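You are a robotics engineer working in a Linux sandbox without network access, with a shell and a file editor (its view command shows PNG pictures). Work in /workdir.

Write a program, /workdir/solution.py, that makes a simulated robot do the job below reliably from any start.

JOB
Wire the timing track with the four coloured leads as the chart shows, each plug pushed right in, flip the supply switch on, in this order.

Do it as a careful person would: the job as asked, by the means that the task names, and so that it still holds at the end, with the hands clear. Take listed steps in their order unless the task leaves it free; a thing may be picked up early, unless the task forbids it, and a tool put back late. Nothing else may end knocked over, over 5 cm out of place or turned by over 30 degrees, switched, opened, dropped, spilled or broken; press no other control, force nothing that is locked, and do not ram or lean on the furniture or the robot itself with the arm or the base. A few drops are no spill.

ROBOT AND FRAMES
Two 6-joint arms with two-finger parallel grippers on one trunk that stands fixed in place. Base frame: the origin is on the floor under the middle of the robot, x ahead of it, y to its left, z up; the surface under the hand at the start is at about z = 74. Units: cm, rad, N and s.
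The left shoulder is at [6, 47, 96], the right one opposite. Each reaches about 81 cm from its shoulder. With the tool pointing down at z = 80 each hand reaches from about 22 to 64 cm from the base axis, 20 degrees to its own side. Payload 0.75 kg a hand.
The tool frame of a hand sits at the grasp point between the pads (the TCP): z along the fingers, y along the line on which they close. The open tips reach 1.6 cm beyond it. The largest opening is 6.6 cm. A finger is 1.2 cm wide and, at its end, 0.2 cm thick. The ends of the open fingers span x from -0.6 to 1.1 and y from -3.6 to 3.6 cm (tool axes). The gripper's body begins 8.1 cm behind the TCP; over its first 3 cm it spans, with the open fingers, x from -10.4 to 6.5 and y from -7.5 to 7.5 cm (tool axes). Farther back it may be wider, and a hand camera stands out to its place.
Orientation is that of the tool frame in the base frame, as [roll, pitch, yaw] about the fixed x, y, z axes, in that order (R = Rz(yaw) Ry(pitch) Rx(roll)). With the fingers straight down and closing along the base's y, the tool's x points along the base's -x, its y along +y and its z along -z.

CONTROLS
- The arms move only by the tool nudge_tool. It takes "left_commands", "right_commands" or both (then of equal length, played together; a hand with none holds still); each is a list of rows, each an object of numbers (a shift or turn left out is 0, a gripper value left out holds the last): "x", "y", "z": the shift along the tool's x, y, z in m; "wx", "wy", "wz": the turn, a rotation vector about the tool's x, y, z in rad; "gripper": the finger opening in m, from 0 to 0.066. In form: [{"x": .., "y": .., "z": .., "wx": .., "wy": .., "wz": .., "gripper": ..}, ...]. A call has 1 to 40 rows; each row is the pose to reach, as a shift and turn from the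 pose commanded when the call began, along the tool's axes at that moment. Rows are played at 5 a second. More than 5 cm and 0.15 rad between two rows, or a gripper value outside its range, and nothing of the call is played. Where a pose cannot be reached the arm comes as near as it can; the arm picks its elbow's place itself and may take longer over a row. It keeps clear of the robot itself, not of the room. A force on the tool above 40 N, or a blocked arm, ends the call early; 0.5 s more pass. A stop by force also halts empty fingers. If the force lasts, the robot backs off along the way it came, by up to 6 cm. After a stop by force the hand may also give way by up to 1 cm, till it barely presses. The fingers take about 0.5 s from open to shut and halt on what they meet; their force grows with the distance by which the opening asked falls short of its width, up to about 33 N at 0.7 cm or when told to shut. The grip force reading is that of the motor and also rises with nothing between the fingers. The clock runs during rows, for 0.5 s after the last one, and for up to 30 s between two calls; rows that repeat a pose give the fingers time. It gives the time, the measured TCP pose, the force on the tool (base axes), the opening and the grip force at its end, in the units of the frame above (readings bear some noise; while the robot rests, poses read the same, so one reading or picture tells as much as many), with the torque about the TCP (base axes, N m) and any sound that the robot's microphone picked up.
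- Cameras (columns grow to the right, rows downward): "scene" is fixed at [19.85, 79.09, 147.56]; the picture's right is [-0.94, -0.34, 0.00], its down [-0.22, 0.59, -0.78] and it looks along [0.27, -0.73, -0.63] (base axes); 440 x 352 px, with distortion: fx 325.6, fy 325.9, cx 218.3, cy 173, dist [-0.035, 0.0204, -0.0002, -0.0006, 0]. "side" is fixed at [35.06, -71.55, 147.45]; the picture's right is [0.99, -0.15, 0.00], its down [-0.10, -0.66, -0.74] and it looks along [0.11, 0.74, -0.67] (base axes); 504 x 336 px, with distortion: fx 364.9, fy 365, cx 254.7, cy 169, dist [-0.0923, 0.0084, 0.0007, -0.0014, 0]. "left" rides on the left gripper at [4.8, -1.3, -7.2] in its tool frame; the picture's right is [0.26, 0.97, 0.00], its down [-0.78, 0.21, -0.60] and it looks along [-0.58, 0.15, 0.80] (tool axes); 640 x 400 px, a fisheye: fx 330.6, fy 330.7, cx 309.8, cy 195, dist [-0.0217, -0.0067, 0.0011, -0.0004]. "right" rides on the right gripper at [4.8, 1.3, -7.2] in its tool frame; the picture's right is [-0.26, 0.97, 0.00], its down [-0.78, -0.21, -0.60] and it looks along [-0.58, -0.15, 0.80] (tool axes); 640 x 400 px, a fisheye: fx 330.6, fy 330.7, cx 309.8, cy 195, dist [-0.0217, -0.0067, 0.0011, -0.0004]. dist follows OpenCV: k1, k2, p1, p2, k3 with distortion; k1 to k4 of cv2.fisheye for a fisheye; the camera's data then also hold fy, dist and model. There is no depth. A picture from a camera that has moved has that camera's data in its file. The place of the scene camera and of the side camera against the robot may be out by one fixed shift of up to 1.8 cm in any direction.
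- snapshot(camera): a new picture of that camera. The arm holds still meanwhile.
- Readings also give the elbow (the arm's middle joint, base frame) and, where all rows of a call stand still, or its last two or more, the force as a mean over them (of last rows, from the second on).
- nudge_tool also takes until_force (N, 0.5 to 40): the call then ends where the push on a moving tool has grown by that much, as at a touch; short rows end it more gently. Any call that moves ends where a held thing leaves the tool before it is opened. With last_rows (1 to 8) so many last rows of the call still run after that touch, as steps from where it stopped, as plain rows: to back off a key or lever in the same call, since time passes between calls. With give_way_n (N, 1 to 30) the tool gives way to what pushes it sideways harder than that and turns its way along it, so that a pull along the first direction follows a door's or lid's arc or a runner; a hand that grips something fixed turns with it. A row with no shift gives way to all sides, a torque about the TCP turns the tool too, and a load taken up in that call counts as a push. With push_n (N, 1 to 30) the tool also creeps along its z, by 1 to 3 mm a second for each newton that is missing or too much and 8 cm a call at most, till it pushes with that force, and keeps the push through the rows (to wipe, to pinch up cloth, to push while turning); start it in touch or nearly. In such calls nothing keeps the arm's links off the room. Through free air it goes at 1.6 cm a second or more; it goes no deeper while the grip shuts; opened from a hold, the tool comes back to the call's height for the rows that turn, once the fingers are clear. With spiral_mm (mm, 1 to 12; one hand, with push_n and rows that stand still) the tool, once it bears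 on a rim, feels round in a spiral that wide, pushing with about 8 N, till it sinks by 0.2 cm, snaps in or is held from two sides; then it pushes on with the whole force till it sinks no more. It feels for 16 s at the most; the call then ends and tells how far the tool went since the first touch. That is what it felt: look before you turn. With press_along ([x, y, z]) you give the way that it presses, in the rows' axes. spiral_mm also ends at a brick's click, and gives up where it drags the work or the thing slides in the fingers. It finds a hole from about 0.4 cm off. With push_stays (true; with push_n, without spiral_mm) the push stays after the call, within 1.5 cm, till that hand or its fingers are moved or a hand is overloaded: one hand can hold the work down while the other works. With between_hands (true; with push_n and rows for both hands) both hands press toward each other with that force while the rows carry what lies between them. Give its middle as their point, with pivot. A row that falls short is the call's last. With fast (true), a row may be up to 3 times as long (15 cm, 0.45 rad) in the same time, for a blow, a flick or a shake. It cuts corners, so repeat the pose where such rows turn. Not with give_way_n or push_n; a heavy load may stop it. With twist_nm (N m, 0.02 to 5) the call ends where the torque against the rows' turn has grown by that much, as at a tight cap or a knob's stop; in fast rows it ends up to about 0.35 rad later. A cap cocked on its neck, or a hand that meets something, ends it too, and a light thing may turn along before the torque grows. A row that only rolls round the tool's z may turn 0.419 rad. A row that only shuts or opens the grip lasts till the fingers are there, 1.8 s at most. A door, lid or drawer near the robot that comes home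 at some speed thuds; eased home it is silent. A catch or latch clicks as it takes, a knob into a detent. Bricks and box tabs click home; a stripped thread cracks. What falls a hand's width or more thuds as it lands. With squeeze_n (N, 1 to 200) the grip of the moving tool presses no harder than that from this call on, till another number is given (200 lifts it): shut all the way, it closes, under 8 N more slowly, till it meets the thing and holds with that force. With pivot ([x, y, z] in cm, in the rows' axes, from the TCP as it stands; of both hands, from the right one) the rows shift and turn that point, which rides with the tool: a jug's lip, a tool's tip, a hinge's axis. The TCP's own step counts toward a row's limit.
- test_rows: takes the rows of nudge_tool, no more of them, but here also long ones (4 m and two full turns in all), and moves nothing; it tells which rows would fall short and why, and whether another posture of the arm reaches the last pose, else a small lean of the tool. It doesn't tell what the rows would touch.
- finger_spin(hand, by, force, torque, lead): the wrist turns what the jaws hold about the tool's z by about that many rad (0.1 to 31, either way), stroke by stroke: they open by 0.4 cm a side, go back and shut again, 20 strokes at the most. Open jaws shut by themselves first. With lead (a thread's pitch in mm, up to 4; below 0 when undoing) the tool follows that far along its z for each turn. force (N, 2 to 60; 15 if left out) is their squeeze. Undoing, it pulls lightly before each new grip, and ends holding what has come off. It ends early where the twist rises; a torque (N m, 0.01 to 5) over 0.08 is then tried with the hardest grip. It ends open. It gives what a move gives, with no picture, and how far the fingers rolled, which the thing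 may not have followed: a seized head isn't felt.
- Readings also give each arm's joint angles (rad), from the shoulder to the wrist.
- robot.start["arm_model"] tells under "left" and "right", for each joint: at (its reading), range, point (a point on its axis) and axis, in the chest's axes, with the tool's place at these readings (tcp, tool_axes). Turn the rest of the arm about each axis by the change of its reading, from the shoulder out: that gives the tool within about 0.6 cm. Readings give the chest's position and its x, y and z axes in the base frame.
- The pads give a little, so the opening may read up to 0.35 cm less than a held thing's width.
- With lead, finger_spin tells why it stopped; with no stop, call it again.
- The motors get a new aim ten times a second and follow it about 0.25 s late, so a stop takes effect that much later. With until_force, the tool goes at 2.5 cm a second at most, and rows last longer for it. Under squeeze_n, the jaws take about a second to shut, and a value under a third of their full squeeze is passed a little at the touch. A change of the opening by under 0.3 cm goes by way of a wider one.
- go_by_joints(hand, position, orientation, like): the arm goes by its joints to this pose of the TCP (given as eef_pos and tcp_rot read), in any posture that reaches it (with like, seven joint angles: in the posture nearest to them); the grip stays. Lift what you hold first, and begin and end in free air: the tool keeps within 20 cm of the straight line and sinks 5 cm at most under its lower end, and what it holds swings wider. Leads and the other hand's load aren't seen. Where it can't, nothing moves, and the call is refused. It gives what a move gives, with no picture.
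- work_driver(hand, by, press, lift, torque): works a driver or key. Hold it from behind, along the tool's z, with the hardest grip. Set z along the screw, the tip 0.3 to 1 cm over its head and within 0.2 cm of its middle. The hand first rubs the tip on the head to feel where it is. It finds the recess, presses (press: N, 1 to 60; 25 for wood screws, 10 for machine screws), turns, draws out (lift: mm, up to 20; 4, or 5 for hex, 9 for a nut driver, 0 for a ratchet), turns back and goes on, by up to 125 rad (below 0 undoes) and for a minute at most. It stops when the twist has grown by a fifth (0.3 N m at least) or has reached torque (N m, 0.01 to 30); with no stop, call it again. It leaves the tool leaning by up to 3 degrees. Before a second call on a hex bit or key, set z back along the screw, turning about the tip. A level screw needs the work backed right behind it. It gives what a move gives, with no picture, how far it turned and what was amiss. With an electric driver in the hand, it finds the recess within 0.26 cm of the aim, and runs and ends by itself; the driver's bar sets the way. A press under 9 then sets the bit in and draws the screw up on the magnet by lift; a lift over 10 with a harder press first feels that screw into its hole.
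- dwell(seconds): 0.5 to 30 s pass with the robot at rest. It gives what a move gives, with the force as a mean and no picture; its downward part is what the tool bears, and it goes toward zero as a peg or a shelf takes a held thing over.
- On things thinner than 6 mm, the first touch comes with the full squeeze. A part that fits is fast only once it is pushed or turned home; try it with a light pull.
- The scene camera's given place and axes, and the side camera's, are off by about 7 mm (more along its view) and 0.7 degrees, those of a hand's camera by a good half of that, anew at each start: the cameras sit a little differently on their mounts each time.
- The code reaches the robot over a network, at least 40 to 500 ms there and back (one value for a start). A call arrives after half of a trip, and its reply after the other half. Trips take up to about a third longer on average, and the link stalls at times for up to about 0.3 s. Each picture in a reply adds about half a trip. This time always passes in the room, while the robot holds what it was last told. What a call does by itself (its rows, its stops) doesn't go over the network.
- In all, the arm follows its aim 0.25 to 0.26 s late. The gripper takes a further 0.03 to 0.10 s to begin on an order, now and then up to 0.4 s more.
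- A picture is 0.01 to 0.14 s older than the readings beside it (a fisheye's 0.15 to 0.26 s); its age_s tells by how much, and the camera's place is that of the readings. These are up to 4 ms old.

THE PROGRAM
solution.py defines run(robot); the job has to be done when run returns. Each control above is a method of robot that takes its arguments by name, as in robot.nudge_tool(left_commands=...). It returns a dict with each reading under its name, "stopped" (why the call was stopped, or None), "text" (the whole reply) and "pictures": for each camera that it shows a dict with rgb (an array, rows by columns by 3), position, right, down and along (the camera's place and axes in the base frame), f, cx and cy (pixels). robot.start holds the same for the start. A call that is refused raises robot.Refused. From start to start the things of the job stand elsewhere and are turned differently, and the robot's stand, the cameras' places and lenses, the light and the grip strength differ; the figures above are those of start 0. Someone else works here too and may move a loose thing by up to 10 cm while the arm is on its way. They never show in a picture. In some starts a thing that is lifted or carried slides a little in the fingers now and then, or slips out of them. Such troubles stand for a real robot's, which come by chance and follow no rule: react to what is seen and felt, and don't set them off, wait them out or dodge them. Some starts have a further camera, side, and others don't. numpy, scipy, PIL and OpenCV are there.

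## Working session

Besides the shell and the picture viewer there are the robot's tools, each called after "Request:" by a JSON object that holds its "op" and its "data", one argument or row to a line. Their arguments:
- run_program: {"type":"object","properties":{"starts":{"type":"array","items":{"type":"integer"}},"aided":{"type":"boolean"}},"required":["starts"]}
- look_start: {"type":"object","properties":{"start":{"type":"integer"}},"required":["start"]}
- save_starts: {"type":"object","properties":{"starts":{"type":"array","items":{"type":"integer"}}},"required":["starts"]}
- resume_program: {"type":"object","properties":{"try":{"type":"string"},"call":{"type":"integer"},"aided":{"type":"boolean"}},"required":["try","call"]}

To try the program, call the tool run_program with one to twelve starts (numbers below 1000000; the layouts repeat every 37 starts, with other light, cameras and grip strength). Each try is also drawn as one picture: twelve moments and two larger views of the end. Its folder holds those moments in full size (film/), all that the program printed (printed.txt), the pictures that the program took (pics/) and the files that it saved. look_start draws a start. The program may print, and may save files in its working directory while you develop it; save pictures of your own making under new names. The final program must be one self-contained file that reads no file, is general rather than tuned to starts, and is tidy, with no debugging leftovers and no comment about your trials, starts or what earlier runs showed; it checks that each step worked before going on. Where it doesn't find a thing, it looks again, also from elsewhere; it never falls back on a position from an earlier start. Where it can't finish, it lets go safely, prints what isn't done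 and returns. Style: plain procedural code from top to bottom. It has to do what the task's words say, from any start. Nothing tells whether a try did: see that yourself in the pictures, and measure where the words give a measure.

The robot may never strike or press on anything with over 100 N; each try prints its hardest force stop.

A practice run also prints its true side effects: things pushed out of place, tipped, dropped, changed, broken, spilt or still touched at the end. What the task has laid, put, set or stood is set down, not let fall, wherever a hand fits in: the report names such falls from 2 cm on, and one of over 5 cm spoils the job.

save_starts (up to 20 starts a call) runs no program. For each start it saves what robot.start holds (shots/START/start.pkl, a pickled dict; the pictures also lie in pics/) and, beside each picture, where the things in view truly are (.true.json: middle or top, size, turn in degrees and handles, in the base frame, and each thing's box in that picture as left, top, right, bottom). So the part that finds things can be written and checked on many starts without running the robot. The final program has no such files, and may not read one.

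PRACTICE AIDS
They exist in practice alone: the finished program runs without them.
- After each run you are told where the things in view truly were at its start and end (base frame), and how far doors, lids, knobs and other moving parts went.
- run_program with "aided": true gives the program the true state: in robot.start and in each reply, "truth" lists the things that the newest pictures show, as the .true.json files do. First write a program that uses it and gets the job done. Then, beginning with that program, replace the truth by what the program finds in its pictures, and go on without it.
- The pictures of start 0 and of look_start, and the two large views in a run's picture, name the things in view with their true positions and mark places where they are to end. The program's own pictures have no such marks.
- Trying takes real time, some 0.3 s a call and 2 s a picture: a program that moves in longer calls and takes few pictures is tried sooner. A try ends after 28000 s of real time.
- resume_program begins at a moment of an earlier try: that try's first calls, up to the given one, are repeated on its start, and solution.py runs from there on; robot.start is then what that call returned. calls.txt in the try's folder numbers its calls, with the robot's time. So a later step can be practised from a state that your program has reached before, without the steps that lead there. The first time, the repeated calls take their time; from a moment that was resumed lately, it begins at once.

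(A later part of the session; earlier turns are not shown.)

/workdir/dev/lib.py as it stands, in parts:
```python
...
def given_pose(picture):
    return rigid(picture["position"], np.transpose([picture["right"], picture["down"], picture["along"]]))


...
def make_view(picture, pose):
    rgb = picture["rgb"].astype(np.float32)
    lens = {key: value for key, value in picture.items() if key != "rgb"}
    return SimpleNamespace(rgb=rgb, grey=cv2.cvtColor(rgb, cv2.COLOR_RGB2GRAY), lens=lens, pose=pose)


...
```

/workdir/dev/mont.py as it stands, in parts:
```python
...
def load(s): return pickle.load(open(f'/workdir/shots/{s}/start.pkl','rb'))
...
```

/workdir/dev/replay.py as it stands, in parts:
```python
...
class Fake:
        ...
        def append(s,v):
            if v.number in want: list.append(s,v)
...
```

```bash
cd /workdir; cat src/d_plugs.py src/f_work.py
```

```text
# ---------------------------------------------------------------- finding the plugs

TINTS = {"green": (-0.25, 1.0, -0.75), "yellow": (0.1, 0.9, -1.0), "red": (1.0, -0.9, -0.1)}
PLUG_MIDDLE = np.array([-BODY_LENGTH / 2, 0.0, 0.0])
ON_TABLE = np.array([0.4, 0.4, 0.06, 0.15, 0.04, 0.12])  # how far a plug's pose may be out, in its own axes


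def sort_colours(view):
    """Balances the view's colours by the white table, and marks the pixels of each lead's colour."""
    x, y = np.mgrid[TABLE_X[0]:TABLE_X[1]:0.5, TABLE_Y[0]:TABLE_Y[1]:0.5]
    pixels = project(view, np.dstack([x, y, 0 * x]))
    table = sample(view.rgb, pixels)[sample(view.hidden, pixels, 1) < 0.01]
    if len(table) < 100:
        table = view.rgb[~view.hidden]
    bright = table.sum(1)
    view.balanced = view.rgb / np.median(table[bright >= np.median(bright)], axis=0)
    red, green, blue = np.moveaxis(cv2.GaussianBlur(view.balanced, (0, 0), 0.7), -1, 0)
    top = np.maximum(np.maximum(red, green), blue)
    tints = np.array([green - np.maximum(red, blue), np.minimum(red, green) - blue, red - np.maximum(green, blue)])
    tinted = tints.max(0) > 0.16 * top + 0.03
    view.colours = {name: tinted & (tints.argmax(0) == index) for index, name in enumerate(TINTS)}
    height = max(view.pose[2, 3], 5)
    surroundings = np.ones((int(2.5 * view.lens["f"] / height) | 1,) * 2)
    dark = top < (0.47 + 0.0025 * height) * np.clip(cv2.morphologyEx(top, cv2.MORPH_CLOSE, surroundings), 0.6, 1)
    patches = ndimage.label(~dark)[0]
    glints = (np.bincount(patches.ravel())[patches] < surroundings.size / 5) & (top < 0.75)
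    view.colours["black"] = ~tinted & (dark | glints)


def ring(x, radius, count):
    angles = (np.arange(count) + 0.5) * 2 * np.pi / count
    return np.c_[np.full(count, x), np.c_[np.cos(angles), np.sin(angles)] * radius / np.cos(np.pi / count)]


def plug_solids(colour):
    """The corners of a plug's body, its sleeve, the first bit of its lead, and its pin."""
    back, end = -BODY_LENGTH, -BODY_LENGTH - SLEEVE_LENGTH
    length, radius = PINS[colour]
    return [np.r_[ring(0, PLUG_RADIUS, 8), ring(back, PLUG_RADIUS, 8)], np.r_[ring(back, 0.38, 16), ring(end, 0.28, 16)],
            np.r_[ring(end, 0.22, 8), ring(end - 1.2, 0.3, 8)], np.r_[ring(0, radius, 8), ring(length, radius, 8)]]


def plug_outline(view, colour, pose):
    """Points of the plug (own axes) on the outline of its body and sleeve, and the outline's normals there."""
    solids = plug_solids(colour)
    pixels = [project(view, carry(pose, corners)).astype(np.float32) for corners in solids]
    hulls = [cv2.convexHull(corners, returnPoints=False)[:, 0] for corners in pixels]
    points, normals = [], []
    for part in (0, 1):
        for start, end in zip(hulls[part], np.roll(hulls[part], -1)):
            along = pixels[part][end] - pixels[part][start]
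            count = int(min(norm(along) / 2.5, 30))
            points += list(np.linspace(solids[part][start], solids[part][end], 2 * count + 1)[1::2])
            normals += [[along[1], -along[0], part]] * count
    points, normals = np.reshape(points, (-1, 3)), np.reshape(normals, (-1, 3))
    free = [all(cv2.pointPolygonTest(pixels[other][hulls[other]], tuple(pixel), True) < -1.5
                for other in range(4) if other != part)
            for pixel, part in zip(project(view, carry(pose, points)), normals[:, 2])]
    return points[free], normals[free, :2] / norm(normals[free, :2], axis=1)[:, None]


def fit_plug(view, colour, pose, spread, search=True):
    """Lays a plug's outline on the picture, from a pose that is right within spread.

    Gives the pose, and the share of the outline in view that lies on an edge.
    """
    def pose_at(step):
        return pose @ rigid(PLUG_MIDDLE + step[:3], step[3:]) @ rigid(-PLUG_MIDDLE)

    if colour == "black":
        image, hidden, faint = -np.sqrt(np.minimum(view.balanced.mean(2), 0.9)), view.hidden, 0.012
    else:
        image, hidden, faint = view.balanced @ np.float32(TINTS[colour]), view.near_finger, 0.02
    others = np.any([view.colours[name] for name in TINTS if name != colour], axis=0)
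    hidden, step = grown(hidden | grown(others, 1), 1).astype(np.float32), np.zeros(6)
    points, normals = plug_outline(view, colour, pose)
    if search and len(points):
        draws = np.random.default_rng(0).normal(size=(2000, 6)) * np.linspace(0, 1.8, 2000)[:, None] ** 0.5
        turns = Rotation.from_rotvec(draws[:, 3:] * spread[3:] * [0, 1, 1]).as_matrix()
        places = (points - PLUG_MIDDLE) @ turns.transpose(0, 2, 1) + (PLUG_MIDDLE + draws[:, :3] * spread[:3])[:, None]
        pixels = project(view, carry(pose, places))
        soft = cv2.GaussianBlur(image, (0, 0), 2)
        contrast = (sample(soft, pixels - 3 * normals) - sample(soft, pixels + 3 * normals)) / faint
        scores = (np.tanh(contrast / 8) * (1 - sample(hidden, pixels, 1))).mean(1) - 0.004 * (draws ** 2).sum(1)
        step = draws[scores.argmax()] * spread * [1, 1, 1, 0, 1, 1]
    for reach in (6, 4, 2, 2):
        points, normals = plug_outline(view, colour, pose_at(step))
        pixels = project(view, carry(pose_at(step), points))
        seen = sample(hidden, pixels[None], 1)[0] < 0.01 if len(points) else []
        if sum(seen) < max(8, 0.2 * len(points)):
            return pose, 0.0
        points, pixels, normals = points[seen], pixels[seen], normals[seen]
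        away, steepness = find_edges(image, pixels, normals, reach)
        step, misses = fit_edges(lambda guess: project(view, carry(pose_at(guess), points)), step, spread,
                                 pixels + away[:, None] * normals, normals, 0.4 * (steepness > faint), reach / 4)
    return pose_at(step), np.mean((steepness > faint) & (abs(misses) < 1.0))


def spot_plugs(view, colour):
    """The plugs of this colour that lie on the table in this view, the clearest first."""
    mask = view.colours[colour].astype(np.float32)
    mask[np.any([view.hidden] + [view.colours[name] for name in CHART if name != colour], axis=0)] = 0.5
    x, y = np.mgrid[TABLE_X[0]:TABLE_X[1]:0.2, TABLE_Y[0]:TABLE_Y[1]:0.2]
    places = np.dstack([x, y, 0 * x + PLUG_RADIUS])
    rays = places - view.pose[:3, 3]
    plan = (sample(mask, project(view, places)) > 0.6) & (norm(rays[..., :2], axis=2) < -1.6 * rays[..., 2])
    depth = 0.2 * cv2.distanceTransform(plan.astype(np.uint8), cv2.DIST_L2, 5)
    places = places[(depth > 0.45) & (cv2.dilate(depth, np.ones((9, 9))) < 1.5)]
    places = places[distance_to_obstacles(places) > 0]
    places = places[::len(places) // 500 + 1]
    if not len(places):
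        return []
    yaws = np.arange(48) * np.pi / 24
    turns = Rotation.from_euler("z", yaws[:, None]).as_matrix()

    def share(along, across):
        points = np.array([[a, b, 0] for a in along for b in across]) @ turns.transpose(0, 2, 1)
        return sample(mask, project(view, (places[:, None, None] + points).reshape(-1, len(points[0]), 3)), 0.5).mean(1)

    body, tail = share((-1.3, -0.7, 0, 0.7, 1.3), (-0.45, 0, 0.45)), share((1.9, 2.4, 2.8, 3.2) * -np.ones(4), (-0.1, 0.1))
    around = share((-1.2, 0, 1.2), (-1.1, 1.1)) + share((-3.0, -2.4, 2.1), (-0.6, 0.6)) + share((2.8, 3.3), (-0.1, 0.1))
    scores = (2 * body + tail - 0.6 * around).reshape(len(places), -1) / 3
    plugs = []
    while scores.max() > 0.75 and len(plugs) < 3:
        place, yaw = np.unravel_index(scores.argmax(), scores.shape)
        pose, match = fit_plug(view, colour, rigid(places[place], turns[yaw]) @ rigid(-PLUG_MIDDLE), ON_TABLE, False)
        if match > 0.4:
            plugs.append(SimpleNamespace(colour=colour, pose=pose, clarity=scores[place, yaw] + 0.2 * match))
        scores[norm(places - places[place], axis=1) < 3.5] = 0
    return sorted(plugs, key=lambda plug: -plug.clarity)


def find_lead(view, colour, spot):
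    """The place and direction of a lead that lies by itself on the table near a spot, or None."""
    along, across = np.mgrid[-1.2:1.21:0.1, -1.4:1.41:0.05]
    points = np.dstack([along, across, 0 * along])
    pixels = project(view, carry(spot, points))
    found, grey = sample(view.colours[colour] & ~view.hidden, pixels) > 0.5, sample(view.balanced.mean(2), pixels)
    if colour == "black" and found.any():
        found &= grey < np.percentile(grey[found], 15) + 0.08
    points = points[found]
    if len(points) < 60 or np.ptp(points[:, 0]) < 1.0:
        return None
    slope, offset = np.polyfit(points[:, 0], points[:, 1], 1)
    others = sum(sample(view.colours[name], pixels) for name in TINTS if name != colour)
    if np.std(points[:, 1] - slope * points[:, 0]) > 0.25 or others[abs(across - offset) < 0.6].mean() > 0.04:
        return None
    return spot @ rigid([0, offset, 0], [0, 0, np.arctan(slope)])


# ---------------------------------------------------------------- picking up and laying down

CARRY_HEIGHT = 5.1  # of the fingertips: just clear of the leads that are plugged in
IN_HAND = np.array([0.2, 0.06, 0.2, 0.2, 0.08, 0.015])
PLUG_WIDTHS, LEAD_WIDTHS = (0.9, 1.33), (0.12, 0.5)  # what the opening reads with them in the fingers
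# How the fingers stand over a plug or lead: tilted ahead, rolled about it, turned against it, how open, how far ahead.
Grip = namedtuple("Grip", "tilt roll skew opening ahead", defaults=(0.0, 0.0, NARROW, 0.0))


def grip_pose(spot, grip, height=0.0):
    """The tool with the fingertips astride a spot, the lower one at this height over the table."""
    height += 0.54 * abs(np.sin(grip.tilt)) + grip.opening / 2 * abs(np.sin(grip.roll))
    return (rigid([*spot[:2, 3], height], [0, 0, heading(spot) + grip.skew])
            @ tool_pose(np.array([grip.ahead, 0.45 * grip.roll, 0]), 0.0, grip.tilt, grip.roll))


def hover_pose(spot, grip):
    return grip_pose(spot, grip) @ rigid([0.8, 0, -7])


def can_grip(cell, hand, spot, grip, margin=0.0):
    return all(clearance(cell, tool, grip.opening) > 0.55 and ease(hand, posture(cell, hand, tool)) > margin
               for tool in (grip_pose(spot, grip), hover_pose(spot, grip)))


def touch_down(cell, hand, tool):
    """Lowers the hand to a pose on the table, and on until it no longer follows."""
    for depth in np.arange(0.25, 1.3, 0.25):
        move(cell, hand, nudged(tool, [0, 0, -depth]), stride=0.6, free=False)
        if true_tool(cell, hand)[2, 3] - tool[2, 3] + depth > 0.27:
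            return


def reach_down(cell, hand, spot, grip, find):
    """Sets the open fingertips on the table astride a spot, which find(view, spot, close) sights anew on the way."""
    def sight(close):
        found = find(look_at_table(cell, hand), spot, close)
        if found is None or clearance(cell, grip_pose(found, grip), grip.opening) < 0.2:
            say('lost', found is None or clearance(cell, grip_pose(found, grip), grip.opening))  #D
            raise GiveUp("the lead doesn't lie as it did")
        say('sight', pose_text(found))  #D
        return found

    travel(cell, hand, hover_pose(spot, grip), NARROW)
    spot = sight(False)
    for _ in range(2):
        move(cell, hand, grip_pose(spot, grip, 1.8), stride=2.0, opening=grip.opening)
        spot = sight(True)
        touch_down(cell, hand, grip_pose(spot, grip))
        spot = sight(True)
        miss = step_between(grip_pose(spot, grip), true_tool(cell, hand))[:3] @ spot[:3, :3]
        say('miss', miss)  #D
        if all(abs(miss) < [0.6, 0.26 * grip.opening, 0.6]):
            return spot
        shift(cell, hand, [0, 0, 3])
    raise GiveUp("the fingers don't come down astride the lead")


def take_hold(cell, hand, colour, pose, grip, widths):
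    """Shuts the fingers on what lies between them at this pose, and checks its width. Rolled, they sink as they shut."""
    if grip.roll:
        sink = 0.3 + (grip.opening - widths[1]) / 2 * abs(np.sin(grip.roll))
        shift(cell, hand, [0, 0, -sink], 0.15, opening=widths[1] + 0.25, free=False)
    tool = true_tool(cell, hand)
    hand.load = SimpleNamespace(colour=colour, pose=inv(tool) @ pose, origin=tool, widths=widths)
    set_opening(cell, hand, 0)
    check_hold(hand)


def check_hold(hand):
    if not hand.load.widths[0] < hand.width < hand.load.widths[1]:
        raise GiveUp(f"the {hand.name} fingers don't hold just what they should")


def pick(cell, hand, plug, grip):
    """Grips a plug on the table from behind."""
    def find(view, spot, close):
        pose = spot @ rigid(-GRIP_POINT)
        for other in [] if close else spot_plugs(view, plug.colour):
            if norm(step_between(pose, other.pose) * [1, 1, 1, 0, 0, 5]) < 3:
                return other.pose @ rigid(GRIP_POINT)
        pose, match = fit_plug(view, plug.colour, pose, ON_TABLE * [1, 1, 3, 1, 1, 1])
        say('match', match)  #D
        return pose @ rigid(GRIP_POINT) if match > (0.5 if close else 0.7) else None

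    cell.misses[plug.colour] += 1
    spot = reach_down(cell, hand, plug.pose @ rigid(GRIP_POINT), grip, find)
    take_hold(cell, hand, plug.colour, spot @ rigid(-GRIP_POINT), grip, PLUG_WIDTHS)


def carrying_way(start, goal, height=CARRY_HEIGHT):
    """The poses by which a hand carries a lead: up, then low along the boxes, to above its goal."""
    first, last = carry(start, FINGER_TIP), carry(goal, FINGER_TIP)
    raised, above = nudged(start, [0, 0, height - first[2]]), nudged(goal, [0, 0, height - last[2]])
    return [raised, nudged(raised, [np.clip(first[0], -15, -10) - first[0], 0.15 * (last[1] - first[1]), 0]),
            nudged(above, [min(-10 - last[0], 0), 0, 0]), above]


def lay_down(cell, hand, tool):
    """Sets down what the hand holds, with the tool at this pose."""
    if norm(step_between(true_tool(cell, hand), tool)) > 1:
        move(cell, hand, *carrying_way(true_tool(cell, hand), tool), nudged(tool, [0, 0, 1.5]))
        touch_down(cell, hand, tool)
    let_go(cell, hand)


def let_go(cell, hand):
    """Opens the fingers and lifts them off."""
    hand.load = None
    set_opening(cell, hand, max(hand.width, min(hand.width + 1.3, NARROW)))
    if true_tool(cell, hand)[2, 3] < 7:
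        shift(cell, hand, -6 * true_tool(cell, hand)[:3, 2])


def recover(cell, hand):
    """After a step that failed: lays back what the hand still holds, or at least sets it down, and lifts it off."""
    tool = true_tool(cell, hand)
    tip = carry(tool, FINGER_TIP)
    if hand.load and hand.width > 0.12:
        for goal in (hand.load.origin, nudged(tool, [min(-9 - tip[0], 0), 0, 0.3 - tip[2]])):
            with suppress(GiveUp):
                return lay_down(cell, hand, goal)
    with suppress(GiveUp):
        let_go(cell, hand)


def lay_aside(cell, hand, plug, grip, spot):
    """Lays a plug where it's easier to take, or where the other hand can take it."""
    pick(cell, hand, plug, grip)
    lay_down(cell, hand, grip_pose(spot, Grip(grip.tilt)))
    cell.misses[plug.colour], cell.on_top = 0, plug.colour


def pull_clear(cell, hand, colour, spot, grip, goal):
    """Takes a lead at a spot and draws it along, so that its plug comes to lie free."""
    cell.pulled.append(spot)
    spot = reach_down(cell, hand, spot, grip, lambda view, near, _: find_lead(view, colour, near))
    take_hold(cell, hand, colour, spot, grip, LEAD_WIDTHS)
    start = true_tool(cell, hand)
    move(cell, hand, nudged(start, [0, 0, 2.5]), grip_pose(goal, grip, 2.5), grip_pose(goal, grip, 0.5), stride=2.0)
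    let_go(cell, hand)
    cell.misses[colour] = 0


# ---------------------------------------------------------------- plugging in

TILTS = [0.35, 0.45, 0.25, 0.57]
IN_SOCKET = np.array([0.5, 0.03, 0.03, 0.2, 0.03, 0.02])


def socket_pose(socket, tilt, roll, back=0.0):
    """The tool when the plug that it holds is this far from home."""
    tip = socket_place(socket) + turn([roll, 0, 0]) @ (GRIP_POINT - [back, 0, 0.45])
    return tool_pose(tip, 0.0, tilt, roll)


def approaches(cell, socket):
    """The hands that reach a socket, each with a tilt and a roll toward its own side, the easiest first.

    Tilt and roll keep the elbow bent, without which a push goes astray.
    """
    ways = []
    for hand, tilt in product(cell.hands, TILTS):
        for roll in -hand.side * np.radians([0, 8, 16, 24, 32]):
            ahead, home, before = (socket_pose(socket, tilt, roll, back) for back in (-1.5, 0, 5))
            room = distance_to_obstacles(carry(home, hand_points(NARROW)), set(cell.seated) - {socket}).min()
            if room > 0.7 and within_reach(cell, hand, ahead, home, before, margin=0.02):
                elbow = posture(cell, hand, home)[2]
                if elbow > 0.88:
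                    ways.append((abs(roll) + 2 * abs(tilt - TILT) + 4 * max(1.1 - elbow, 0), (hand, tilt, roll)))
                if elbow > 1.1:
                    break
    return [way for _, way in sorted(ways, key=lambda way: way[0])]


def load_pose(cell, hand):
    return true_tool(cell, hand) @ hand.load.pose


def pin_place(cell, hand, socket):
    """Where the tip of the held plug's pin is, from the mouth of a socket."""
    return carry(load_pose(cell, hand), [PINS[hand.load.colour][0], 0, 0]) - socket_place(socket)


def fit_held_plug(view, tool, load):
    """Lays the outline of a plug in the fingers on the picture: as it sat, or else as it may have slid and tipped."""
    def fit(pose, slide=(0, 0, 0), tip=0.0, flat=False):
        roll, pitch = np.arctan2(-pose[1, 2], pose[1, 1]), np.arctan2(-pose[2, 0], pose[0, 0])
        between_pads = (rigid(carry(pose, GRIP_POINT + slide) * [1, 0, 1], [0, pitch + tip, 0])
                        @ rigid(-GRIP_POINT, [0 if flat else roll, 0, 0]))
        pose, match = fit_plug(view, load.colour, tool @ between_pads, IN_HAND)
        return inv(tool) @ pose, match

    pose, match = fit(load.pose)
    if match > 0.8:
        return pose, match
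    others = [fit(load.pose, [x, 0, z], tip, flat=True)
              for x, z, tip in product((-0.5, 0, 0.5), (-0.2, 0.3), (-0.4, -0.2, 0, 0.2))]
    others = [fit(other) for other, _ in sorted(others, key=lambda other: -other[1])[:6]]
    other, better = max(others, key=lambda other: other[1])
    return (other, better) if better > match + 0.1 else (pose, match)


def look_at_load(cell, hand):
    """Sees how the plug sits in the fingers, and where the hand is before the boxes. Tells whether it saw the plug."""
    check_hold(hand)
    view, load, tool = look(cell, hand), hand.load, true_tool(cell, hand)
    pose, match = fit_held_plug(view, tool, load)
    if match > 0.55:
        load.pose = pose
    covered = shadow(view, [carry(tool @ load.pose, part) for part in plug_solids(load.colour)], margin=2)
    locate(cell, hand, view, covered | seated_shadow(cell, view))
    say('load', pose_text(rigid(rotation=[0, np.pi, 0]) @ load.pose), match, 'at', pose_text(load_pose(cell, hand)))  #D
    view.fits = [(load.colour, inv(hand.mount) @ load.pose, match)]  #D
    return match > 0.55


def aligned_pose(cell, hand, socket, depth):
    """The tool when its plug points straight into the socket, with the pin's tip this deep."""
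    axes = load_pose(cell, hand)[:3, :3]
    home = rigid(socket_place(socket), turn(np.cross(axes[:, 0], [1, 0, 0])) @ axes) @ inv(hand.load.pose)
    joints = posture(cell, hand, home)
    if clearance(cell, home, NARROW) < 0.2 or ease(hand, joints) < -0.03 or joints[2] < 0.75:
        raise GiveUp("the plug sits badly in the fingers")
    return nudged(home, [depth - PINS[hand.load.colour][0], 0, 0])


def line_up(cell, hand, socket, aside):
    """Brings the pin's tip just before the socket, this far aside. Each run starts from behind, for like friction."""
    offset = aside
    for _ in range(4):
        move(cell, hand, *(nudged(aligned_pose(cell, hand, socket, depth), offset) for depth in (-0.85, -0.2)),
             stride=0.25, free=False)
        miss = (pin_place(cell, hand, socket) - aside) * [0, 1, 1]
        say('line', miss)  #D
        if norm(miss) < 0.14:
            return
        offset = offset - 0.6 * miss


def try_socket(cell, hand, socket):
    """Feels lightly for the socket with the pin and, once it has entered, pushes on. Tells whether it snapped in."""
    log = [pin_place(cell, hand, socket)]  #D
    press(cell, hand, yielding(cell, hand) * [1, 0.5, 0.5], 8, push_n=5)
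    log.append(pin_place(cell, hand, socket))  #D
    snapped = push_home(cell, hand, socket)
    say('RESULT', socket, hand.name, *log, pin_place(cell, hand, socket), snapped)  #D
    return snapped


def push_home(cell, hand, socket):
    """Pushes on the held plug for as long as its pin is in the socket. Tells whether it snapped in."""
    snapped = False
    for force in (12, 16):
        depth, *aside = pin_place(cell, hand, socket)
        if not snapped and depth > 0.2 * PINS[hand.load.colour][0] and norm(aside) < 0.2 + 0.1 * depth:
            snapped = "snap" in press(cell, hand, yielding(cell, hand) * [1, 0.45, 0.3], 3, push_n=force, spiral_mm=1)
    realign(cell, hand)
    return snapped


def seat(cell, hand, socket):
    """Brings the plug that the hand holds before a socket home, and lets go of it."""
    cell.unchecked.append(socket)
    for attempt in range(7):
        move(cell, hand, aligned_pose(cell, hand, socket, -1.1), stride=0.6)
        if not look_at_load(cell, hand) and attempt:
            break
        line_up(cell, hand, socket, np.r_[0, cell.chance.normal(0, 0.02 * attempt, 2)])
        if try_socket(cell, hand, socket):
            cell.seated[socket] = hand.load.colour
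            return let_go(cell, hand)
        shift(cell, hand, [-1.8 * pin_place(cell, hand, socket)[0] - 1.1, 0, 0], 0.4, free=False)
    raise GiveUp(f"the plug doesn't go into {socket}")


def plug_in(cell, hand, plug, grip, socket, roll):
    """Takes a plug from the table and pushes it home in a socket."""
    pick(cell, hand, plug, grip)
    cell.misses[plug.colour] += 2
    move(cell, hand, *carrying_way(true_tool(cell, hand), socket_pose(socket, grip.tilt, roll, 4.0)))
    cell.misses[plug.colour] = 0
    if not look_at_load(cell, hand):
        shift(cell, hand, [-2, 0, 0])
        if not look_at_load(cell, hand):
            raise GiveUp("the plug has shifted in the fingers")
    seat(cell, hand, socket)


def gap_at(view, socket):
    """How far the plug stands out of its socket in this view; None if none is seen there."""
    colour = colour_for(socket)
    pose, match = fit_plug(view, colour, rigid(socket_place(socket)), IN_SOCKET)
    body = shadow(view, [carry(pose, plug_solids(colour)[0])]) & ~view.hidden
    say('gap', socket, socket_place(socket)[0] - pose[0, 3], match, view.colours[colour][body].mean())  #D
    if match > 0.55 and view.colours[colour][body].sum() > 0.6 * body.sum():
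        return socket_place(socket)[0] - pose[0, 3]
    return None


def check_socket(cell, socket):
    """Looks whether a socket's plug is right in, and pushes it home if it stands out."""
    ways = approaches(cell, socket)
    if not ways:
        raise GiveUp(f"no hand reaches {socket}")
    (hand, tilt, roll), empty = ways[0], cell.popped
    make_room(cell, hand)
    for aside in (0, 2, -1):
        above = nudged(socket_pose(socket, tilt, roll, 1.0) @ rigid([0, 0, -6]), [0, hand.side * aside, 0])
        travel(cell, hand, above, 4.0)
        view = look(cell, hand)
        empty |= any(mark.socket == socket for mark in locate(cell, hand, view))
        gap = gap_at(view, socket)
        if gap is not None and abs(gap) < 0.27:
            cell.seated[socket] = colour_for(socket)
            return
        if gap is not None and gap > 0:
            tool = socket_pose(socket, tilt, roll, gap)
            move(cell, hand, tool @ rigid([0, 0, -3]), tool, stride=1.0, opening=NARROW, free=False)
            take_hold(cell, hand, colour_for(socket), rigid(socket_place(socket) - [gap, 0, 0]), Grip(tilt), PLUG_WIDTHS)
            push_home(cell, hand, socket)
            let_go(cell, hand)
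    if empty:
        cell.seated.pop(socket, None)
```

```bash
cd /workdir; cat src/g_plan.py src/h_switch.py; cat dev/build.sh; ls dev; ls runs | tail -15
```

```text
# ---------------------------------------------------------------- choosing the next step

HOOKING_LENGTH = 11  # cm behind the fingers, within which a lead takes along what lies across it
# Grips, the surest first. Rolled or askew, a hand leans away from the boxes.
FIRM_GRIPS = [Grip(tilt, roll, opening=2.3 if roll else NARROW)
              for roll in (0, 0.2, -0.2, 0.3, -0.3, 0.4, -0.4) for tilt in TILTS]
LIGHT_GRIPS = [Grip(0.0), Grip(-0.25)] + [Grip(0.15, roll, opening=2.3) for roll in (0.4, -0.4, 0.5, -0.5)]
# Grips on a bare lead, by how doubtful they are; each leans either way and faces either end.
LEAD_GRIPS = {doubt: [Grip(tilt, way * roll, way * skew + about, opening, 0.8 * tilt)
                      for tilt, roll, skew, opening in grips
                      for way in ((1, -1) if roll or skew else (1,)) for about in (0, np.pi)]
              for doubt, grips in ((0.0, [(0.1, 0, 0, 2.0), (0.3, 0, 0, 2.0), (0.1, 0.25, 0, 1.6)]),
                                   (0.3, [(0.45, 0, 0.5, 2.2), (0.6, 0, 0.75, NARROW)]),
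                                   (1.2, [(0.1, 0.36, 0, 1.4), (0.1, 0.45, 0, 1.4), (0.1, 0.5, 0, 1.1)]))}


def slack(cell, colour, places, used=0.0):
    """How much of a lead that is plugged in at one end is to spare with a point of it at these places."""
    for socket in CHART[colour]:
        if socket in cell.seated:
            tail = socket_place(socket) - [BODY_LENGTH + SLEEVE_LENGTH, 0, 0]
            return LEAD_LENGTH - used - norm(places - tail, axis=-1)
    return LEAD_LENGTH + 0 * places[..., 0]


def overhang(cell, plug, places, used=0.0):
    """How far a loose lead, held this far from a plug and brought to these places, may bow over the table's edge."""
    others = [other for other in cell.loose[plug.colour] if other is not plug]
    if not others:
        return 0 * places[..., 0]
    x, y, _ = carry(others[0].pose, [-BODY_LENGTH - SLEEVE_LENGTH, 0, 0])
    bow = 0.4 * np.sqrt(np.maximum((LEAD_LENGTH - used) ** 2 - (places[..., 1] - y) ** 2, 0))
    return np.maximum(TABLE_X[0] + 2 + bow - (places[..., 0] + x) / 2, 0)


def hooks(spots, crossings, held, ways):
    """Whether a lead, held at this one of its spots and carried these ways, would hook one that crosses it."""
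    places = np.reshape([(spots[crossing] - spots[held])[:3, 3] for crossing in crossings
                         if held <= crossing < held + HOOKING_LENGTH], (-1, 3)) - spots[held][:3, 0]
    return (ways @ places.T > (places ** 2).sum(1)).any(-1)


def can_carry(cell, hand, start, goal):
    way = [start, *carrying_way(start, goal), goal]
    return (within_reach(cell, hand, *way)
            and all(clearance(cell, tool, 2 * PLUG_RADIUS) > 0.5 for tool in way_through(cell, hand, way)))


def plan_plugging(cell, socket, plug):
    """The step that takes a plug straight to its socket, or None."""
    spot, steps = plug.pose @ rigid(GRIP_POINT), []
    for rank, (hand, tilt, roll) in enumerate(approaches(cell, socket)):
        grip = next((grip for grip in FIRM_GRIPS if grip.tilt == tilt and can_grip(cell, hand, spot, grip)), None)
        if grip and can_carry(cell, hand, grip_pose(spot, grip), socket_pose(socket, tilt, roll, 4)):
            steps.append((0.09 * rank + abs(grip.roll), (plug_in, hand, plug, grip, socket, roll)))
    return min(steps, key=lambda step: step[0])[1] if steps else None


def plan_laying_aside(cell, socket, plug):
    """The step that lays a plug on a free spot from which it can be taken to its socket, or None."""
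    start = plug.pose @ rigid(GRIP_POINT)
    givers = [(hand, grip) for grip, hand in product(FIRM_GRIPS + LIGHT_GRIPS, cell.hands)
              if can_grip(cell, hand, start, grip)]
    takers = [(hand, Grip(tilt)) for hand, tilt, _ in approaches(cell, socket)[:3]]
    spots = [rigid([x, y - cell.state[1], 0], [0, 0, yaw])
             for x, y, yaw in product(range(-23, -9, 2), range(-8, 9, 2), np.radians(range(-75, 76, 25)))]

    def cost(spot):
        return (25 * crowding(cell, plug.colour, spot, 3.0, 3.0) + 0.25 * overhang(cell, plug, spot[:3, 3])
                + 0.03 * (norm((spot - start)[:2, 3]) - spot[0, 3])
                + 0.5 * abs(wrapped(heading(spot) - heading(start))) + 0.1 * cell.chance.random())

    for spot in sorted(spots, key=cost) if givers else []:
        if (slack(cell, plug.colour, carry(spot, [-3, 0, 0])) > 3 and norm((spot - start)[:2, 3]) > 3
                and overhang(cell, plug, spot[:3, 3]) < 6
                and any(can_grip(cell, hand, spot, grip, margin=0.06) for hand, grip in takers)):
            for hand, grip in givers[:2]:
                if (can_grip(cell, hand, spot, Grip(grip.tilt))
                        and can_carry(cell, hand, grip_pose(start, grip), grip_pose(spot, Grip(grip.tilt)))):
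                    return lay_aside, hand, plug, grip, spot
    return None


def plan_pulling(cell, socket, plug):
    """The step that draws a plug by its lead to where there's room around it, and out from under others; or None."""
    taken = np.max([plan for colour, plan in cell.plan.items() if colour != plug.colour], axis=0) > 0.5
    room = PLAN_STEP * cv2.distanceTransform((~taken).astype(np.uint8), cv2.DIST_L2, 5)
    start, options = carry(plug.pose, GRIP_POINT) * [1, 1, 0], []
    ways = np.array([[x, y, 0] for x, y in product(range(-20, 21, 2), repeat=2)])
    spots, crossings = trace_from(cell, plug)
    to_pass = max([crossing + 7 for crossing in crossings if crossing < HOOKING_LENGTH], default=0)
    for length, spot in list(enumerate(spots))[3:30]:
        if crowding(cell, plug.colour, spot, 1.4) > 0.02:
            continue
        goals, trailing = spot[:3, 3] + ways, start + 0 * ways
        for part in np.linspace(0.1, 1, 10):
            lead = spot[:3, 3] + part * ways - trailing
            span = norm(lead, axis=1)[:, None] + 1e-6
            trailing = trailing + lead * np.maximum(1 - (length + 2) / span, 0)
        drawn = norm(trailing - start, axis=1)
        rooms = on_plan(room, trailing + lead / span * np.arange(10)[:, None, None])
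        costs = (0.03 * norm(ways, axis=1) + 0.02 * abs(trailing[:, 1] - SOCKETS[socket][1])
                 + 0.15 * np.maximum(to_pass - drawn, 0) + hooks(spots, crossings, length, ways)
                 - 0.5 * np.minimum(rooms[0], 4) - 0.5 * np.minimum(rooms.min(0), 1.5)
                 - 0.5 * np.minimum(distance_to_obstacles(trailing, cell.seated), 6)
                 - 0.3 * np.minimum(trailing[:, 0] + cell.state[0] - TRUNK_FRONT, 11)
                 + 0.25 * overhang(cell, plug, goals, length)
                 + np.maximum((lead / span)[:, 0], 0) + 0.2 * cell.chance.random(len(ways)))
        good = ((goals[:, 0] > TABLE_X[0] + 4) & (goals[:, 0] < -7) & (goals[:, 1] < TABLE_Y[1] - 5)
                & (drawn > 3) & (slack(cell, plug.colour, goals, length) > 4))
        risk = (0.04 * length + 0.15 * sum(abs(crossing - length) < 7 for crossing in crossings)
                + sum(norm((spot - tried)[:2, 3]) < 3 for tried in cell.pulled))
        if good.any():
            options += [(costs[good].min() + risk + doubt, spot, goals[good][np.argsort(costs[good])[:6]], grips)
                        for doubt, grips in LEAD_GRIPS.items()]
    for _, spot, places, grips in sorted(options, key=lambda option: option[0]):
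        for grip, hand in product(grips, cell.hands):
            for place in places if can_grip(cell, hand, spot, grip) else []:
                goal = rigid(place, spot[:3, :3])
                ends = grip_pose(spot, grip, 2.5), grip_pose(goal, grip, 2.5)
                if (can_grip(cell, hand, goal, grip) and within_reach(cell, hand, *ends)
                        and all(clearance(cell, tool, 0.4) > 0.5 for tool in line(*ends))):
                    return pull_clear, hand, plug.colour, spot, grip, goal
    return None


def order_of_work(cell):
    """The sockets in an order in which no lead is laid over plugs that are still to be taken.

    The two leads nearest to the boxes go first, their outer ends before those on the timer.
    """
    colours = sorted(CHART, key=lambda colour: -np.mean([plug.pose[0, 3] for plug in cell.loose[colour]] or [0]))
    return ([CHART[colour][end] for end in (1, 0) for colour in colours[:2]]
            + [CHART[colour][end] for colour in colours[2:] for end in (1, 0)])


def choose_step(cell, order):
    """The next step, as a function with its hand and further arguments, or None. What has failed comes later."""
    options = []
    for colour, sockets in CHART.items():
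        empty, loose = empty_sockets(cell, colour), cell.loose[colour]
        middle = np.mean([SOCKETS[socket][1] for socket in sockets])
        for socket in empty if loose else []:
            plug = max(loose, key=lambda plug: plug.pose[1, 3] * (SOCKETS[socket][1] - middle))
            doubt = 3 * (len(empty) - len(loose))
            way = socket_place(socket) - [10, 0, 0] - plug.pose[:3, 3]
            hard = (1.5 * (plug_crowding(cell, plug) > 0.03) + 0.2 * cell.misses[colour]
                    + 0.8 * (colour != cell.on_top and hooks(*trace_from(cell, plug), 0, way)))
            options += [(doubt + hard, plan_plugging, socket, plug), (doubt + 0.55, plan_pulling, socket, plug),
                        (doubt + hard + 0.5, plan_laying_aside, socket, plug)]
        if empty:
            known = [socket_place(socket) for socket in sockets if socket not in empty] + [plug.pose[:3, 3] for plug in loose]
            end = lost_end(cell, colour, known[0] if known else np.zeros(3))
            if end is not None:
                unseen = SimpleNamespace(colour=colour, pose=end @ rigid([BODY_LENGTH + SLEEVE_LENGTH, 0, 0]))
                options.append((0.5 if len(loose) < len(empty) else 4, plan_pulling, empty[0], unseen))

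    def cost(option):
        extra, planner, socket, _ = option
        return extra + 0.6 * order.index(socket) + 0.1 * cell.tries[socket, planner] ** 2

    for _, planner, socket, plug in sorted(options, key=cost):
        step = planner(cell, socket, plug)
        if step:
            cell.tries[socket, planner] += 1
            say('STEP', socket, step[0].__name__, step[1].name, *[pose_text(a) if np.ndim(a) == 2 else np.array(a) for a in step[3:]])  #D
            return step
    return None


def wire(cell):
    """Plugs all in, with a new look at the table before each step. Each socket is checked at once and at the end."""
    fruitless, order, verified = 0, None, False
    while not verified or cell.unchecked or len(cell.seated) < len(SOCKETS):
        if fruitless > 4 or cell.stops > 10 or sum(cell.tries.values()) > 50:
            raise GiveUp("a plug can't be found, reached or pushed in")
        if sum(cell.tries.values()) > 22: raise GiveUp("dev limit")  #D
        try:
            if cell.unchecked:
                check_socket(cell, cell.unchecked.pop(0))
            elif len(cell.seated) == len(SOCKETS):
                cell.unchecked, verified = list(SOCKETS), True
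            else:
                fruitless, verified = fruitless + 1, False
                survey(cell, 3 * (fruitless - 1))
                order = order or order_of_work(cell)
                step = choose_step(cell, order)
                if step:
                    action, hand, *arguments = step
                    fruitless, cell.on_top = 0, None
                    make_room(cell, hand)
                    action(cell, hand, *arguments)
        except GiveUp:
            say('SETBACK', sys.exc_info()[1])  #D
            recover(cell, min(cell.hands, key=lambda hand: hand.read[2, 3]))


# ---------------------------------------------------------------- the switch

ROCKER = np.array([3.55, 0.0, 8.0])  # where the fingertips are when they have pressed its "on" end down
LAMP = np.array([3.9, -3.0, 7.0])


def lamp_is_lit(cell, hand):
    travel(cell, hand, tool_pose(ROCKER + [-4.5, 0, 4.5], 0.1, 0.45), WIDE)
    view = look_at_boxes(cell, hand)
    x, y = np.mgrid[-1.2:1.2:25j, -0.9:0.9:19j]
    patch = sample(view.rgb, project(view, LAMP + np.dstack([x, y, 0 * x]))).reshape(-1, 3)
    red, green, blue = (patch / np.median(patch, axis=0)).T
    say('lamp', np.sum((red > 1.25 * blue) & (green > 1.15)))  #D
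    return np.sum((red > 1.25 * blue) & (green > 1.15)) > 8


def switch_on(cell):
    """Presses the rocker with the shut fingers, a little deeper each time, until it clicks and the lamp is lit."""
    hand = cell.hands[1]
    make_room(cell, hand)
    for deepest in (0.7, 1.0, 1.3, None):
        if lamp_is_lit(cell, hand):
            return
        if deepest is None:
            raise GiveUp("the supply's lamp doesn't light")
        move(cell, hand, tool_pose(ROCKER + [0, 0, 2.2], 0.1, 0.5), opening=0)
        with suppress(GiveUp):
            for depth in np.arange(-0.3, deepest, 0.3):
                if "click" in move(cell, hand, tool_pose(ROCKER - [0, 0, depth], 0.1, 0.5), stride=0.3, free=False):
                    break
        shift(cell, hand, [0, 0, 3], free=False)


def run(robot):
    cell = set_up(robot)
    try:
        get_bearings(cell)
        wire(cell)
        switch_on(cell)
    except GiveUp as reason:
        missing = [f"plug the {colour_for(socket)} lead into {socket}" for socket in SOCKETS if socket not in cell.seated]
        print(f"Stopped, as {reason}. Not done: {', '.join(missing + ['switch the supply on'])}.")
    for hand in sorted(cell.hands, key=lambda hand: hand.read[2, 3]):
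        with suppress(GiveUp):
            park(cell, hand)
#!/bin/bash
# build.sh [extra tails]: solution.py = program + dev tail + extras ; build.sh final: the clean program
cd /workdir; cat src/*.py dev/tail.py > dev/lib.py
if [ "$1" = final ]; then cat src/*.py | grep -v '#D$' > solution.py; cp dev/lib.py dev/hist/$(date +%s).py; exit; fi
cat dev/lib.py > solution.py
for f in "$@"; do cat dev/$f >> solution.py; done
mkdir -p dev/hist; cp solution.py dev/hist/$(date +%s).py
ba.pkl
ba.py
body.py
build.sh
cam.py
cell.py
dry.py
ed.py
errfit.py
exp_base.py
fing.pkl
fing.py
fing2.py
fing3.py
font.py
hist
kin.py
lag.py
lag2.py
lib.py
loose.py
mont.py
mosaic.pkl
mosaic.py
names.py
plans.py
plugs.py
push.py
replay.py
show.py
sm
snap.py
sp
src_v031
src_v1
ss
stiff.py
t1.py
t10.py
t11.py
t12.py
t13.py
t14.py
t15.py
t2.py
t3.py
t4.py
t5.py
t6.py
t7.py
t8.py
t9.py
tail.py
tr
x1.py
x2.py
x3.py
x4.py
x5.py
x6.py
x7.py
032_start202
032_start203
033_start150
034_start222
034_start223
034_start226
034_start228
034_start231
034_start232
034_start234
034_start235
034_start236
034_start238
034_start239
034_start240
```

```bash
cd /workdir; cat dev/tail.py; cat dev/ss dev/tr; ls runs/034_start234 runs/034_start234/pics; cat runs/034_start234/trace.txt | cut -c1-250; cat runs/034_start234/printed.txt | tail -5
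```

```text
# ======== dev tail
import pickle, time, traceback, os, sys
np.set_printoptions(precision=2,suppress=True,linewidth=220)
DEV=SimpleNamespace(log=[],out=None,views=[],truth={},calls=0,cell=None)
def say(*a):
    if DEV.out: print(f'{DEV.calls:3d}',*[('%.2f'%x if isinstance(x,(float,np.floating)) else x) for x in a],file=DEV.out,flush=True)
def trace_move(cell,hand,reply,n,options):
    DEV.cell=cell
    T=true_tool(cell,hand); e=step_between(forward(hand,getattr(hand,'target',hand.joints))[0],hand.read)
    extra=[l for l in reply['text'].split('\n') if l and ('out of reach' in l or not l.startswith(('left','right','t:','chest','stop')))]
    say('  mv',hand.name[0],n,'tip',carry(T,FINGER_TIP),'yaw %.0f'%np.degrees(facing(T)),'err',e[:3],'F',hand.force.round(0),'w',float(hand.width),options or '',(reply['stopped'] or '')[:110],extra or '')
def trace_view(view,hand):
    view.number=DEV.calls; view.marks=[]; view.fits=[]; view.who=hand.name
    if os.environ.get('KEEP'): DEV.views.append(view)
def pose_text(p): return f"{p[:3,3]} ypr {Rotation.from_matrix(p[:3,:3]).as_euler('ZYX',degrees=True).round(1)}"
_locate,_fit_plug=locate,fit_plug
def locate(cell,hand,view,*a,**k):
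    T=true_tool(cell,hand); m=_locate(cell,hand,view,*a,**k); d=step_between(T,true_tool(cell,hand)); view.marks=m
    say('  loc',len(m),[x.socket for x in m if x.socket],d[:3],np.degrees(d[3:]).round(1)); return m
def fit_plug(view,colour,*a,**k):
    r=_fit_plug(view,colour,*a,**k)
    if hasattr(view,'fits'): view.fits.append((colour,inv(view.pose)@r[0],r[1]))
    return r
class Recorder:
    def __init__(s,robot): s.r=robot; s.start=robot.start; s.Refused=robot.Refused; DEV.log.append(('start',{},robot.start))
    def __getattr__(s,name):
        def call(**kw):
            DEV.calls+=1
            try: r=getattr(s.r,name)(**kw)
            except s.Refused as e: DEV.log.append((name,kw,str(e))); say('REFUSED',e); raise
            DEV.log.append((name,kw,r)); return r
        return call
def run(robot,inner=globals().get('run')):
    DEV.out=open('trace.txt','w'); t=time.time()
    try: (globals().get('main') or inner)(Recorder(robot))
    except Exception: say(traceback.format_exc()); print(traceback.format_exc()[-600:])
    finally:
        if not os.environ.get('KEEP'): pickle.dump(DEV.log,open('log.pkl','wb'))
        say('END real %.0f cpu %.0f'%(time.time()-t,time.process_time()),'sim',[l[2]['t'] for l in DEV.log if isinstance(l[2],dict) and 't' in l[2]][-1])
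        if DEV.cell: say('state',DEV.cell.state[:4],*[np.degrees(DEV.cell.state[h.offsets]).round(1) for h in DEV.cell.hands],*[h.mount[:3,3] for h in DEV.cell.hands])
#!/usr/bin/env python3
"""ss PREFIX: very short summary: only what is unusual"""
import sys,glob,re
for d in sorted(glob.glob(f'/workdir/runs/{sys.argv[1]}*')):
    print('==',d.split('/')[-1],end=' ')
    for l in open(d+'/trace.txt'):
        l=re.sub(r' +',' ',l.strip()).replace('[ ','[').replace(' ]',']'); n=l.split(' ')[0]
        if ' STEP ' in l:
            m=re.search(r'STEP (.*) (plug_in|pull_clear|lay_aside) (.)',l); print(f"{n}:{m[1]}{dict(plug_in='',pull_clear='/pull',lay_aside='/lay')[m[2]]}.{m[3]}",end=' ')
        elif 'RESULT' in l:
            v=[float(x) for x in re.findall(r'-?\d+\.\d*',l)][-3:]
            if l.endswith('False') or max(map(abs,v[1:]))>.25: print('\n   ',l,end='\n ')
        elif 'SETBACK' in l or 'Error' in l or 'REFUSED' in l: print('\n   ',l[:130],end='\n ')
        elif re.search('heard.*(pop|thud)',l) or 'out of reach' in l: print('\n   ',n,l[l.rindex('['):][:150],end='\n ')
        elif 'passed its limit' in l: print(f'({n}:40N)',end=' ')
        elif 'END' in l: print(l)
#!/bin/bash
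# tr RUNPREFIX from to [grep]
awk -v a=$2 -v b=$3 '$1+0>=a && $1+0<=b' /workdir/runs/$1/trace.txt | grep -E "${4:-.}" | sed -E 's/ +/ /g; s/\[ /[/g; s/ \]/]/g' | cut -c1-190
runs/034_start234:
calls.txt
film
film.png
log.pkl
pics
printed.txt
solution.py
trace.txt

runs/034_start234/pics:
000_left.json
000_left.png
000_right.json
000_right.png
000_scene.json
000_scene.png
000_side.json
000_side.png
  1   mv l 0 tip [ 31.88  14.13 102.36] yaw -0 err [ 0. -0.  0.] F [-1.  0. -1.] w 6.60 BY JOINTS  
  2   mv r 0 tip [ 30.87 -16.32 102.43] yaw 0 err [0. 0. 0.] F [-1. -1. -2.] w 6.59 BY JOINTS  
  3   mv l 7 tip [  9.86 114.67  28.96] yaw -15 err [-0.13  0.17 -0.04] F [-8.  2. -4.] w 6.60   
  4   mv r 7 tip [10.01 46.46 28.96] yaw 15 err [ 0.02 -0.04 -0.04] F [-7. -2. -5.] w 6.59   
  4 END real 4 cpu 1 sim 6.20
  4 state [ 26.  -80.5  74.    0. ] [0. 0. 0. 0. 0. 0.] [0. 0. 0. 0. 0. 0.] [ 4.69 -1.36 -7.29] [ 4.8   1.2  -7.24]
Stopped, as the left arm doesn't reach that far. Not done: plug the green lead into START, plug the yellow lead into SPLIT, plug the green lead into 1, plug the red lead into 2, plug the yellow lead into 3, plug the black lead into DC IN, plug the black lead into DC OUT, plug the red lead into FINISH, switch the supply on.
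```

Request:
{"op": "save_starts", "data": {
  "starts": [234]
}}

```text
shots/234: start.pkl, pics/000_scene.true.json, pics/000_right.true.json, pics/000_left.true.json, pics/000_side.true.json
```

```bash
cd /workdir; cat > dev/t16.py <<'E'
import sys,pickle,glob
sys.path.insert(0,'/workdir/dev')
from lib import *
s=pickle.load(open(f'/workdir/shots/{sys.argv[1]}/start.pkl','rb'))
ims=[]
for n,p in s['pictures'].items():
    view=make_view(p,given_pose(p))
    red, green, blue = np.moveaxis(cv2.GaussianBlur(view.rgb, (0, 0), 1), -1, 0)
    teal = (np.minimum(green, blue) - red > 0.25 * green + 4) & (blue > 0.92 * green) & (blue < 1.35 * green)
    a=np.zeros((400,1280,3),np.uint8); h,w=teal.shape
    a[:h,:w]=p['rgb']; a[:h,640:640+w]=teal[...,None]*255
    ims.append(a)
cv2.imwrite('/workdir/view/a.png',cv2.resize(np.vstack(ims)[...,::-1],None,fx=.75,fy=.75,interpolation=cv2.INTER_AREA))
E
python3 dev/t16.py 234
```

```text
(no output)
```

View /workdir/view/a.png

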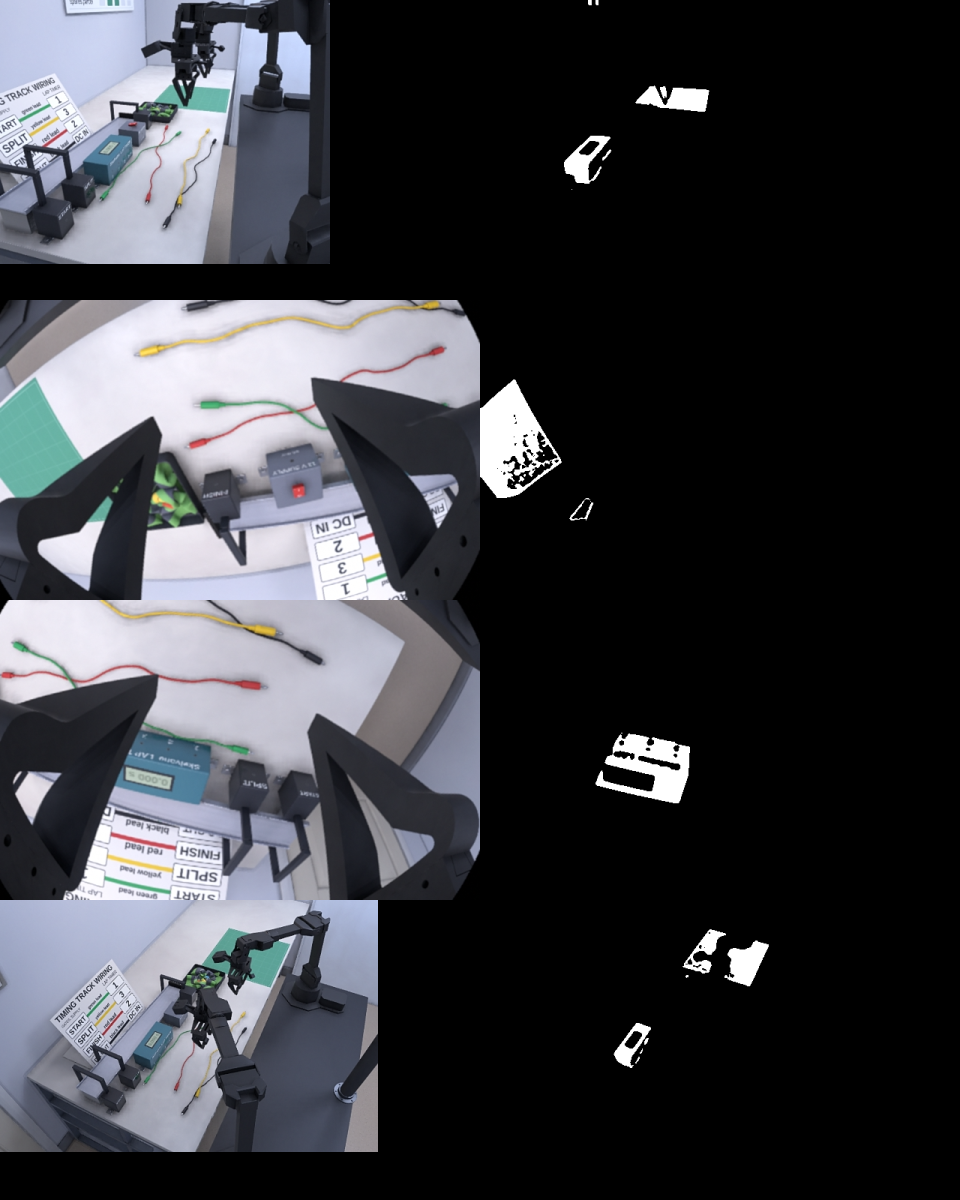

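Request:
{"op": "save_starts", "data": {
  "starts": [5000,5001,5002,5003,5004,5005,5006,5007,5008,5009,5010,5011,5012,5013,5014,5015,5016,5017,5018,5019]
}}

```text
shots/5000: start.pkl, pics/000_scene.true.json, pics/000_right.true.json, pics/000_left.true.json, pics/000_side.true.json
shots/5001: start.pkl, pics/000_scene.true.json, pics/000_right.true.json, pics/000_left.true.json, pics/000_side.true.json
shots/5002: start.pkl, pics/000_scene.true.json, pics/000_right.true.json, pics/000_left.true.json, pics/000_side.true.json
shots/5003: start.pkl, pics/000_scene.true.json, pics/000_right.true.json, pics/000_left.true.json, pics/000_side.true.json
shots/5004: start.pkl, pics/000_scene.true.json, pics/000_right.true.json, pics/000_left.true.json, pics/000_side.true.json
shots/5005: start.pkl, pics/000_scene.true.json, pics/000_right.true.json, pics/000_left.true.json, pics/000_side.true.json
shots/5006: start.pkl, pics/000_scene.true.json, pics/000_right.true.json, pics/000_left.true.json, pics/000_side.true.json
shots/5007: start.pkl, pics/000_scene.true.json, pics/000_right.true.json, pics/000_left.true.json, pics/000_side.true.json
shots/5008: start.pkl, pics/000_scene.true.json, pics/000_right.true.json, pics/000_left.true.json, pics/000_side.true.json
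shots/5009: start.pkl, pics/000_scene.true.json, pics/000_right.true.json, pics/000_left.true.json, pics/000_side.true.json
shots/5010: start.pkl, pics/000_scene.true.json, pics/000_right.true.json, pics/000_left.true.json, pics/000_side.true.json
shots/5011: start.pkl, pics/000_scene.true.json, pics/000_right.true.json, pics/000_left.true.json, pics/000_side.true.json
shots/5012: start.pkl, pics/000_scene.true.json, pics/000_right.true.json, pics/000_left.true.json, pics/000_side.true.json
shots/5013: start.pkl, pics/000_scene.true.json, pics/000_right.true.json, pics/000_left.true.json, pics/000_side.true.json
shots/5014: start.pkl, pics/000_scene.true.json, pics/000_right.true.json, pics/000_left.true.json, pics/000_side.true.json
shots/5015: start.pkl, pics/000_scene.true.json, pics/000_right.true.json, pics/000_left.true.json, pics/000_side.true.json
shots/5016: start.pkl, pics/000_scene.true.json, pics/000_right.true.json, pics/000_left.true.json, pics/000_side.true.json
shots/5017: start.pkl, pics/000_scene.true.json, pics/000_right.true.json, pics/000_left.true.json, pics/000_side.true.json
shots/5018: start.pkl, pics/000_scene.true.json, pics/000_right.true.json, pics/000_left.true.json, pics/000_side.true.json
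shots/5019: start.pkl, pics/000_scene.true.json, pics/000_right.true.json, pics/000_left.true.json, pics/000_side.true.json
```

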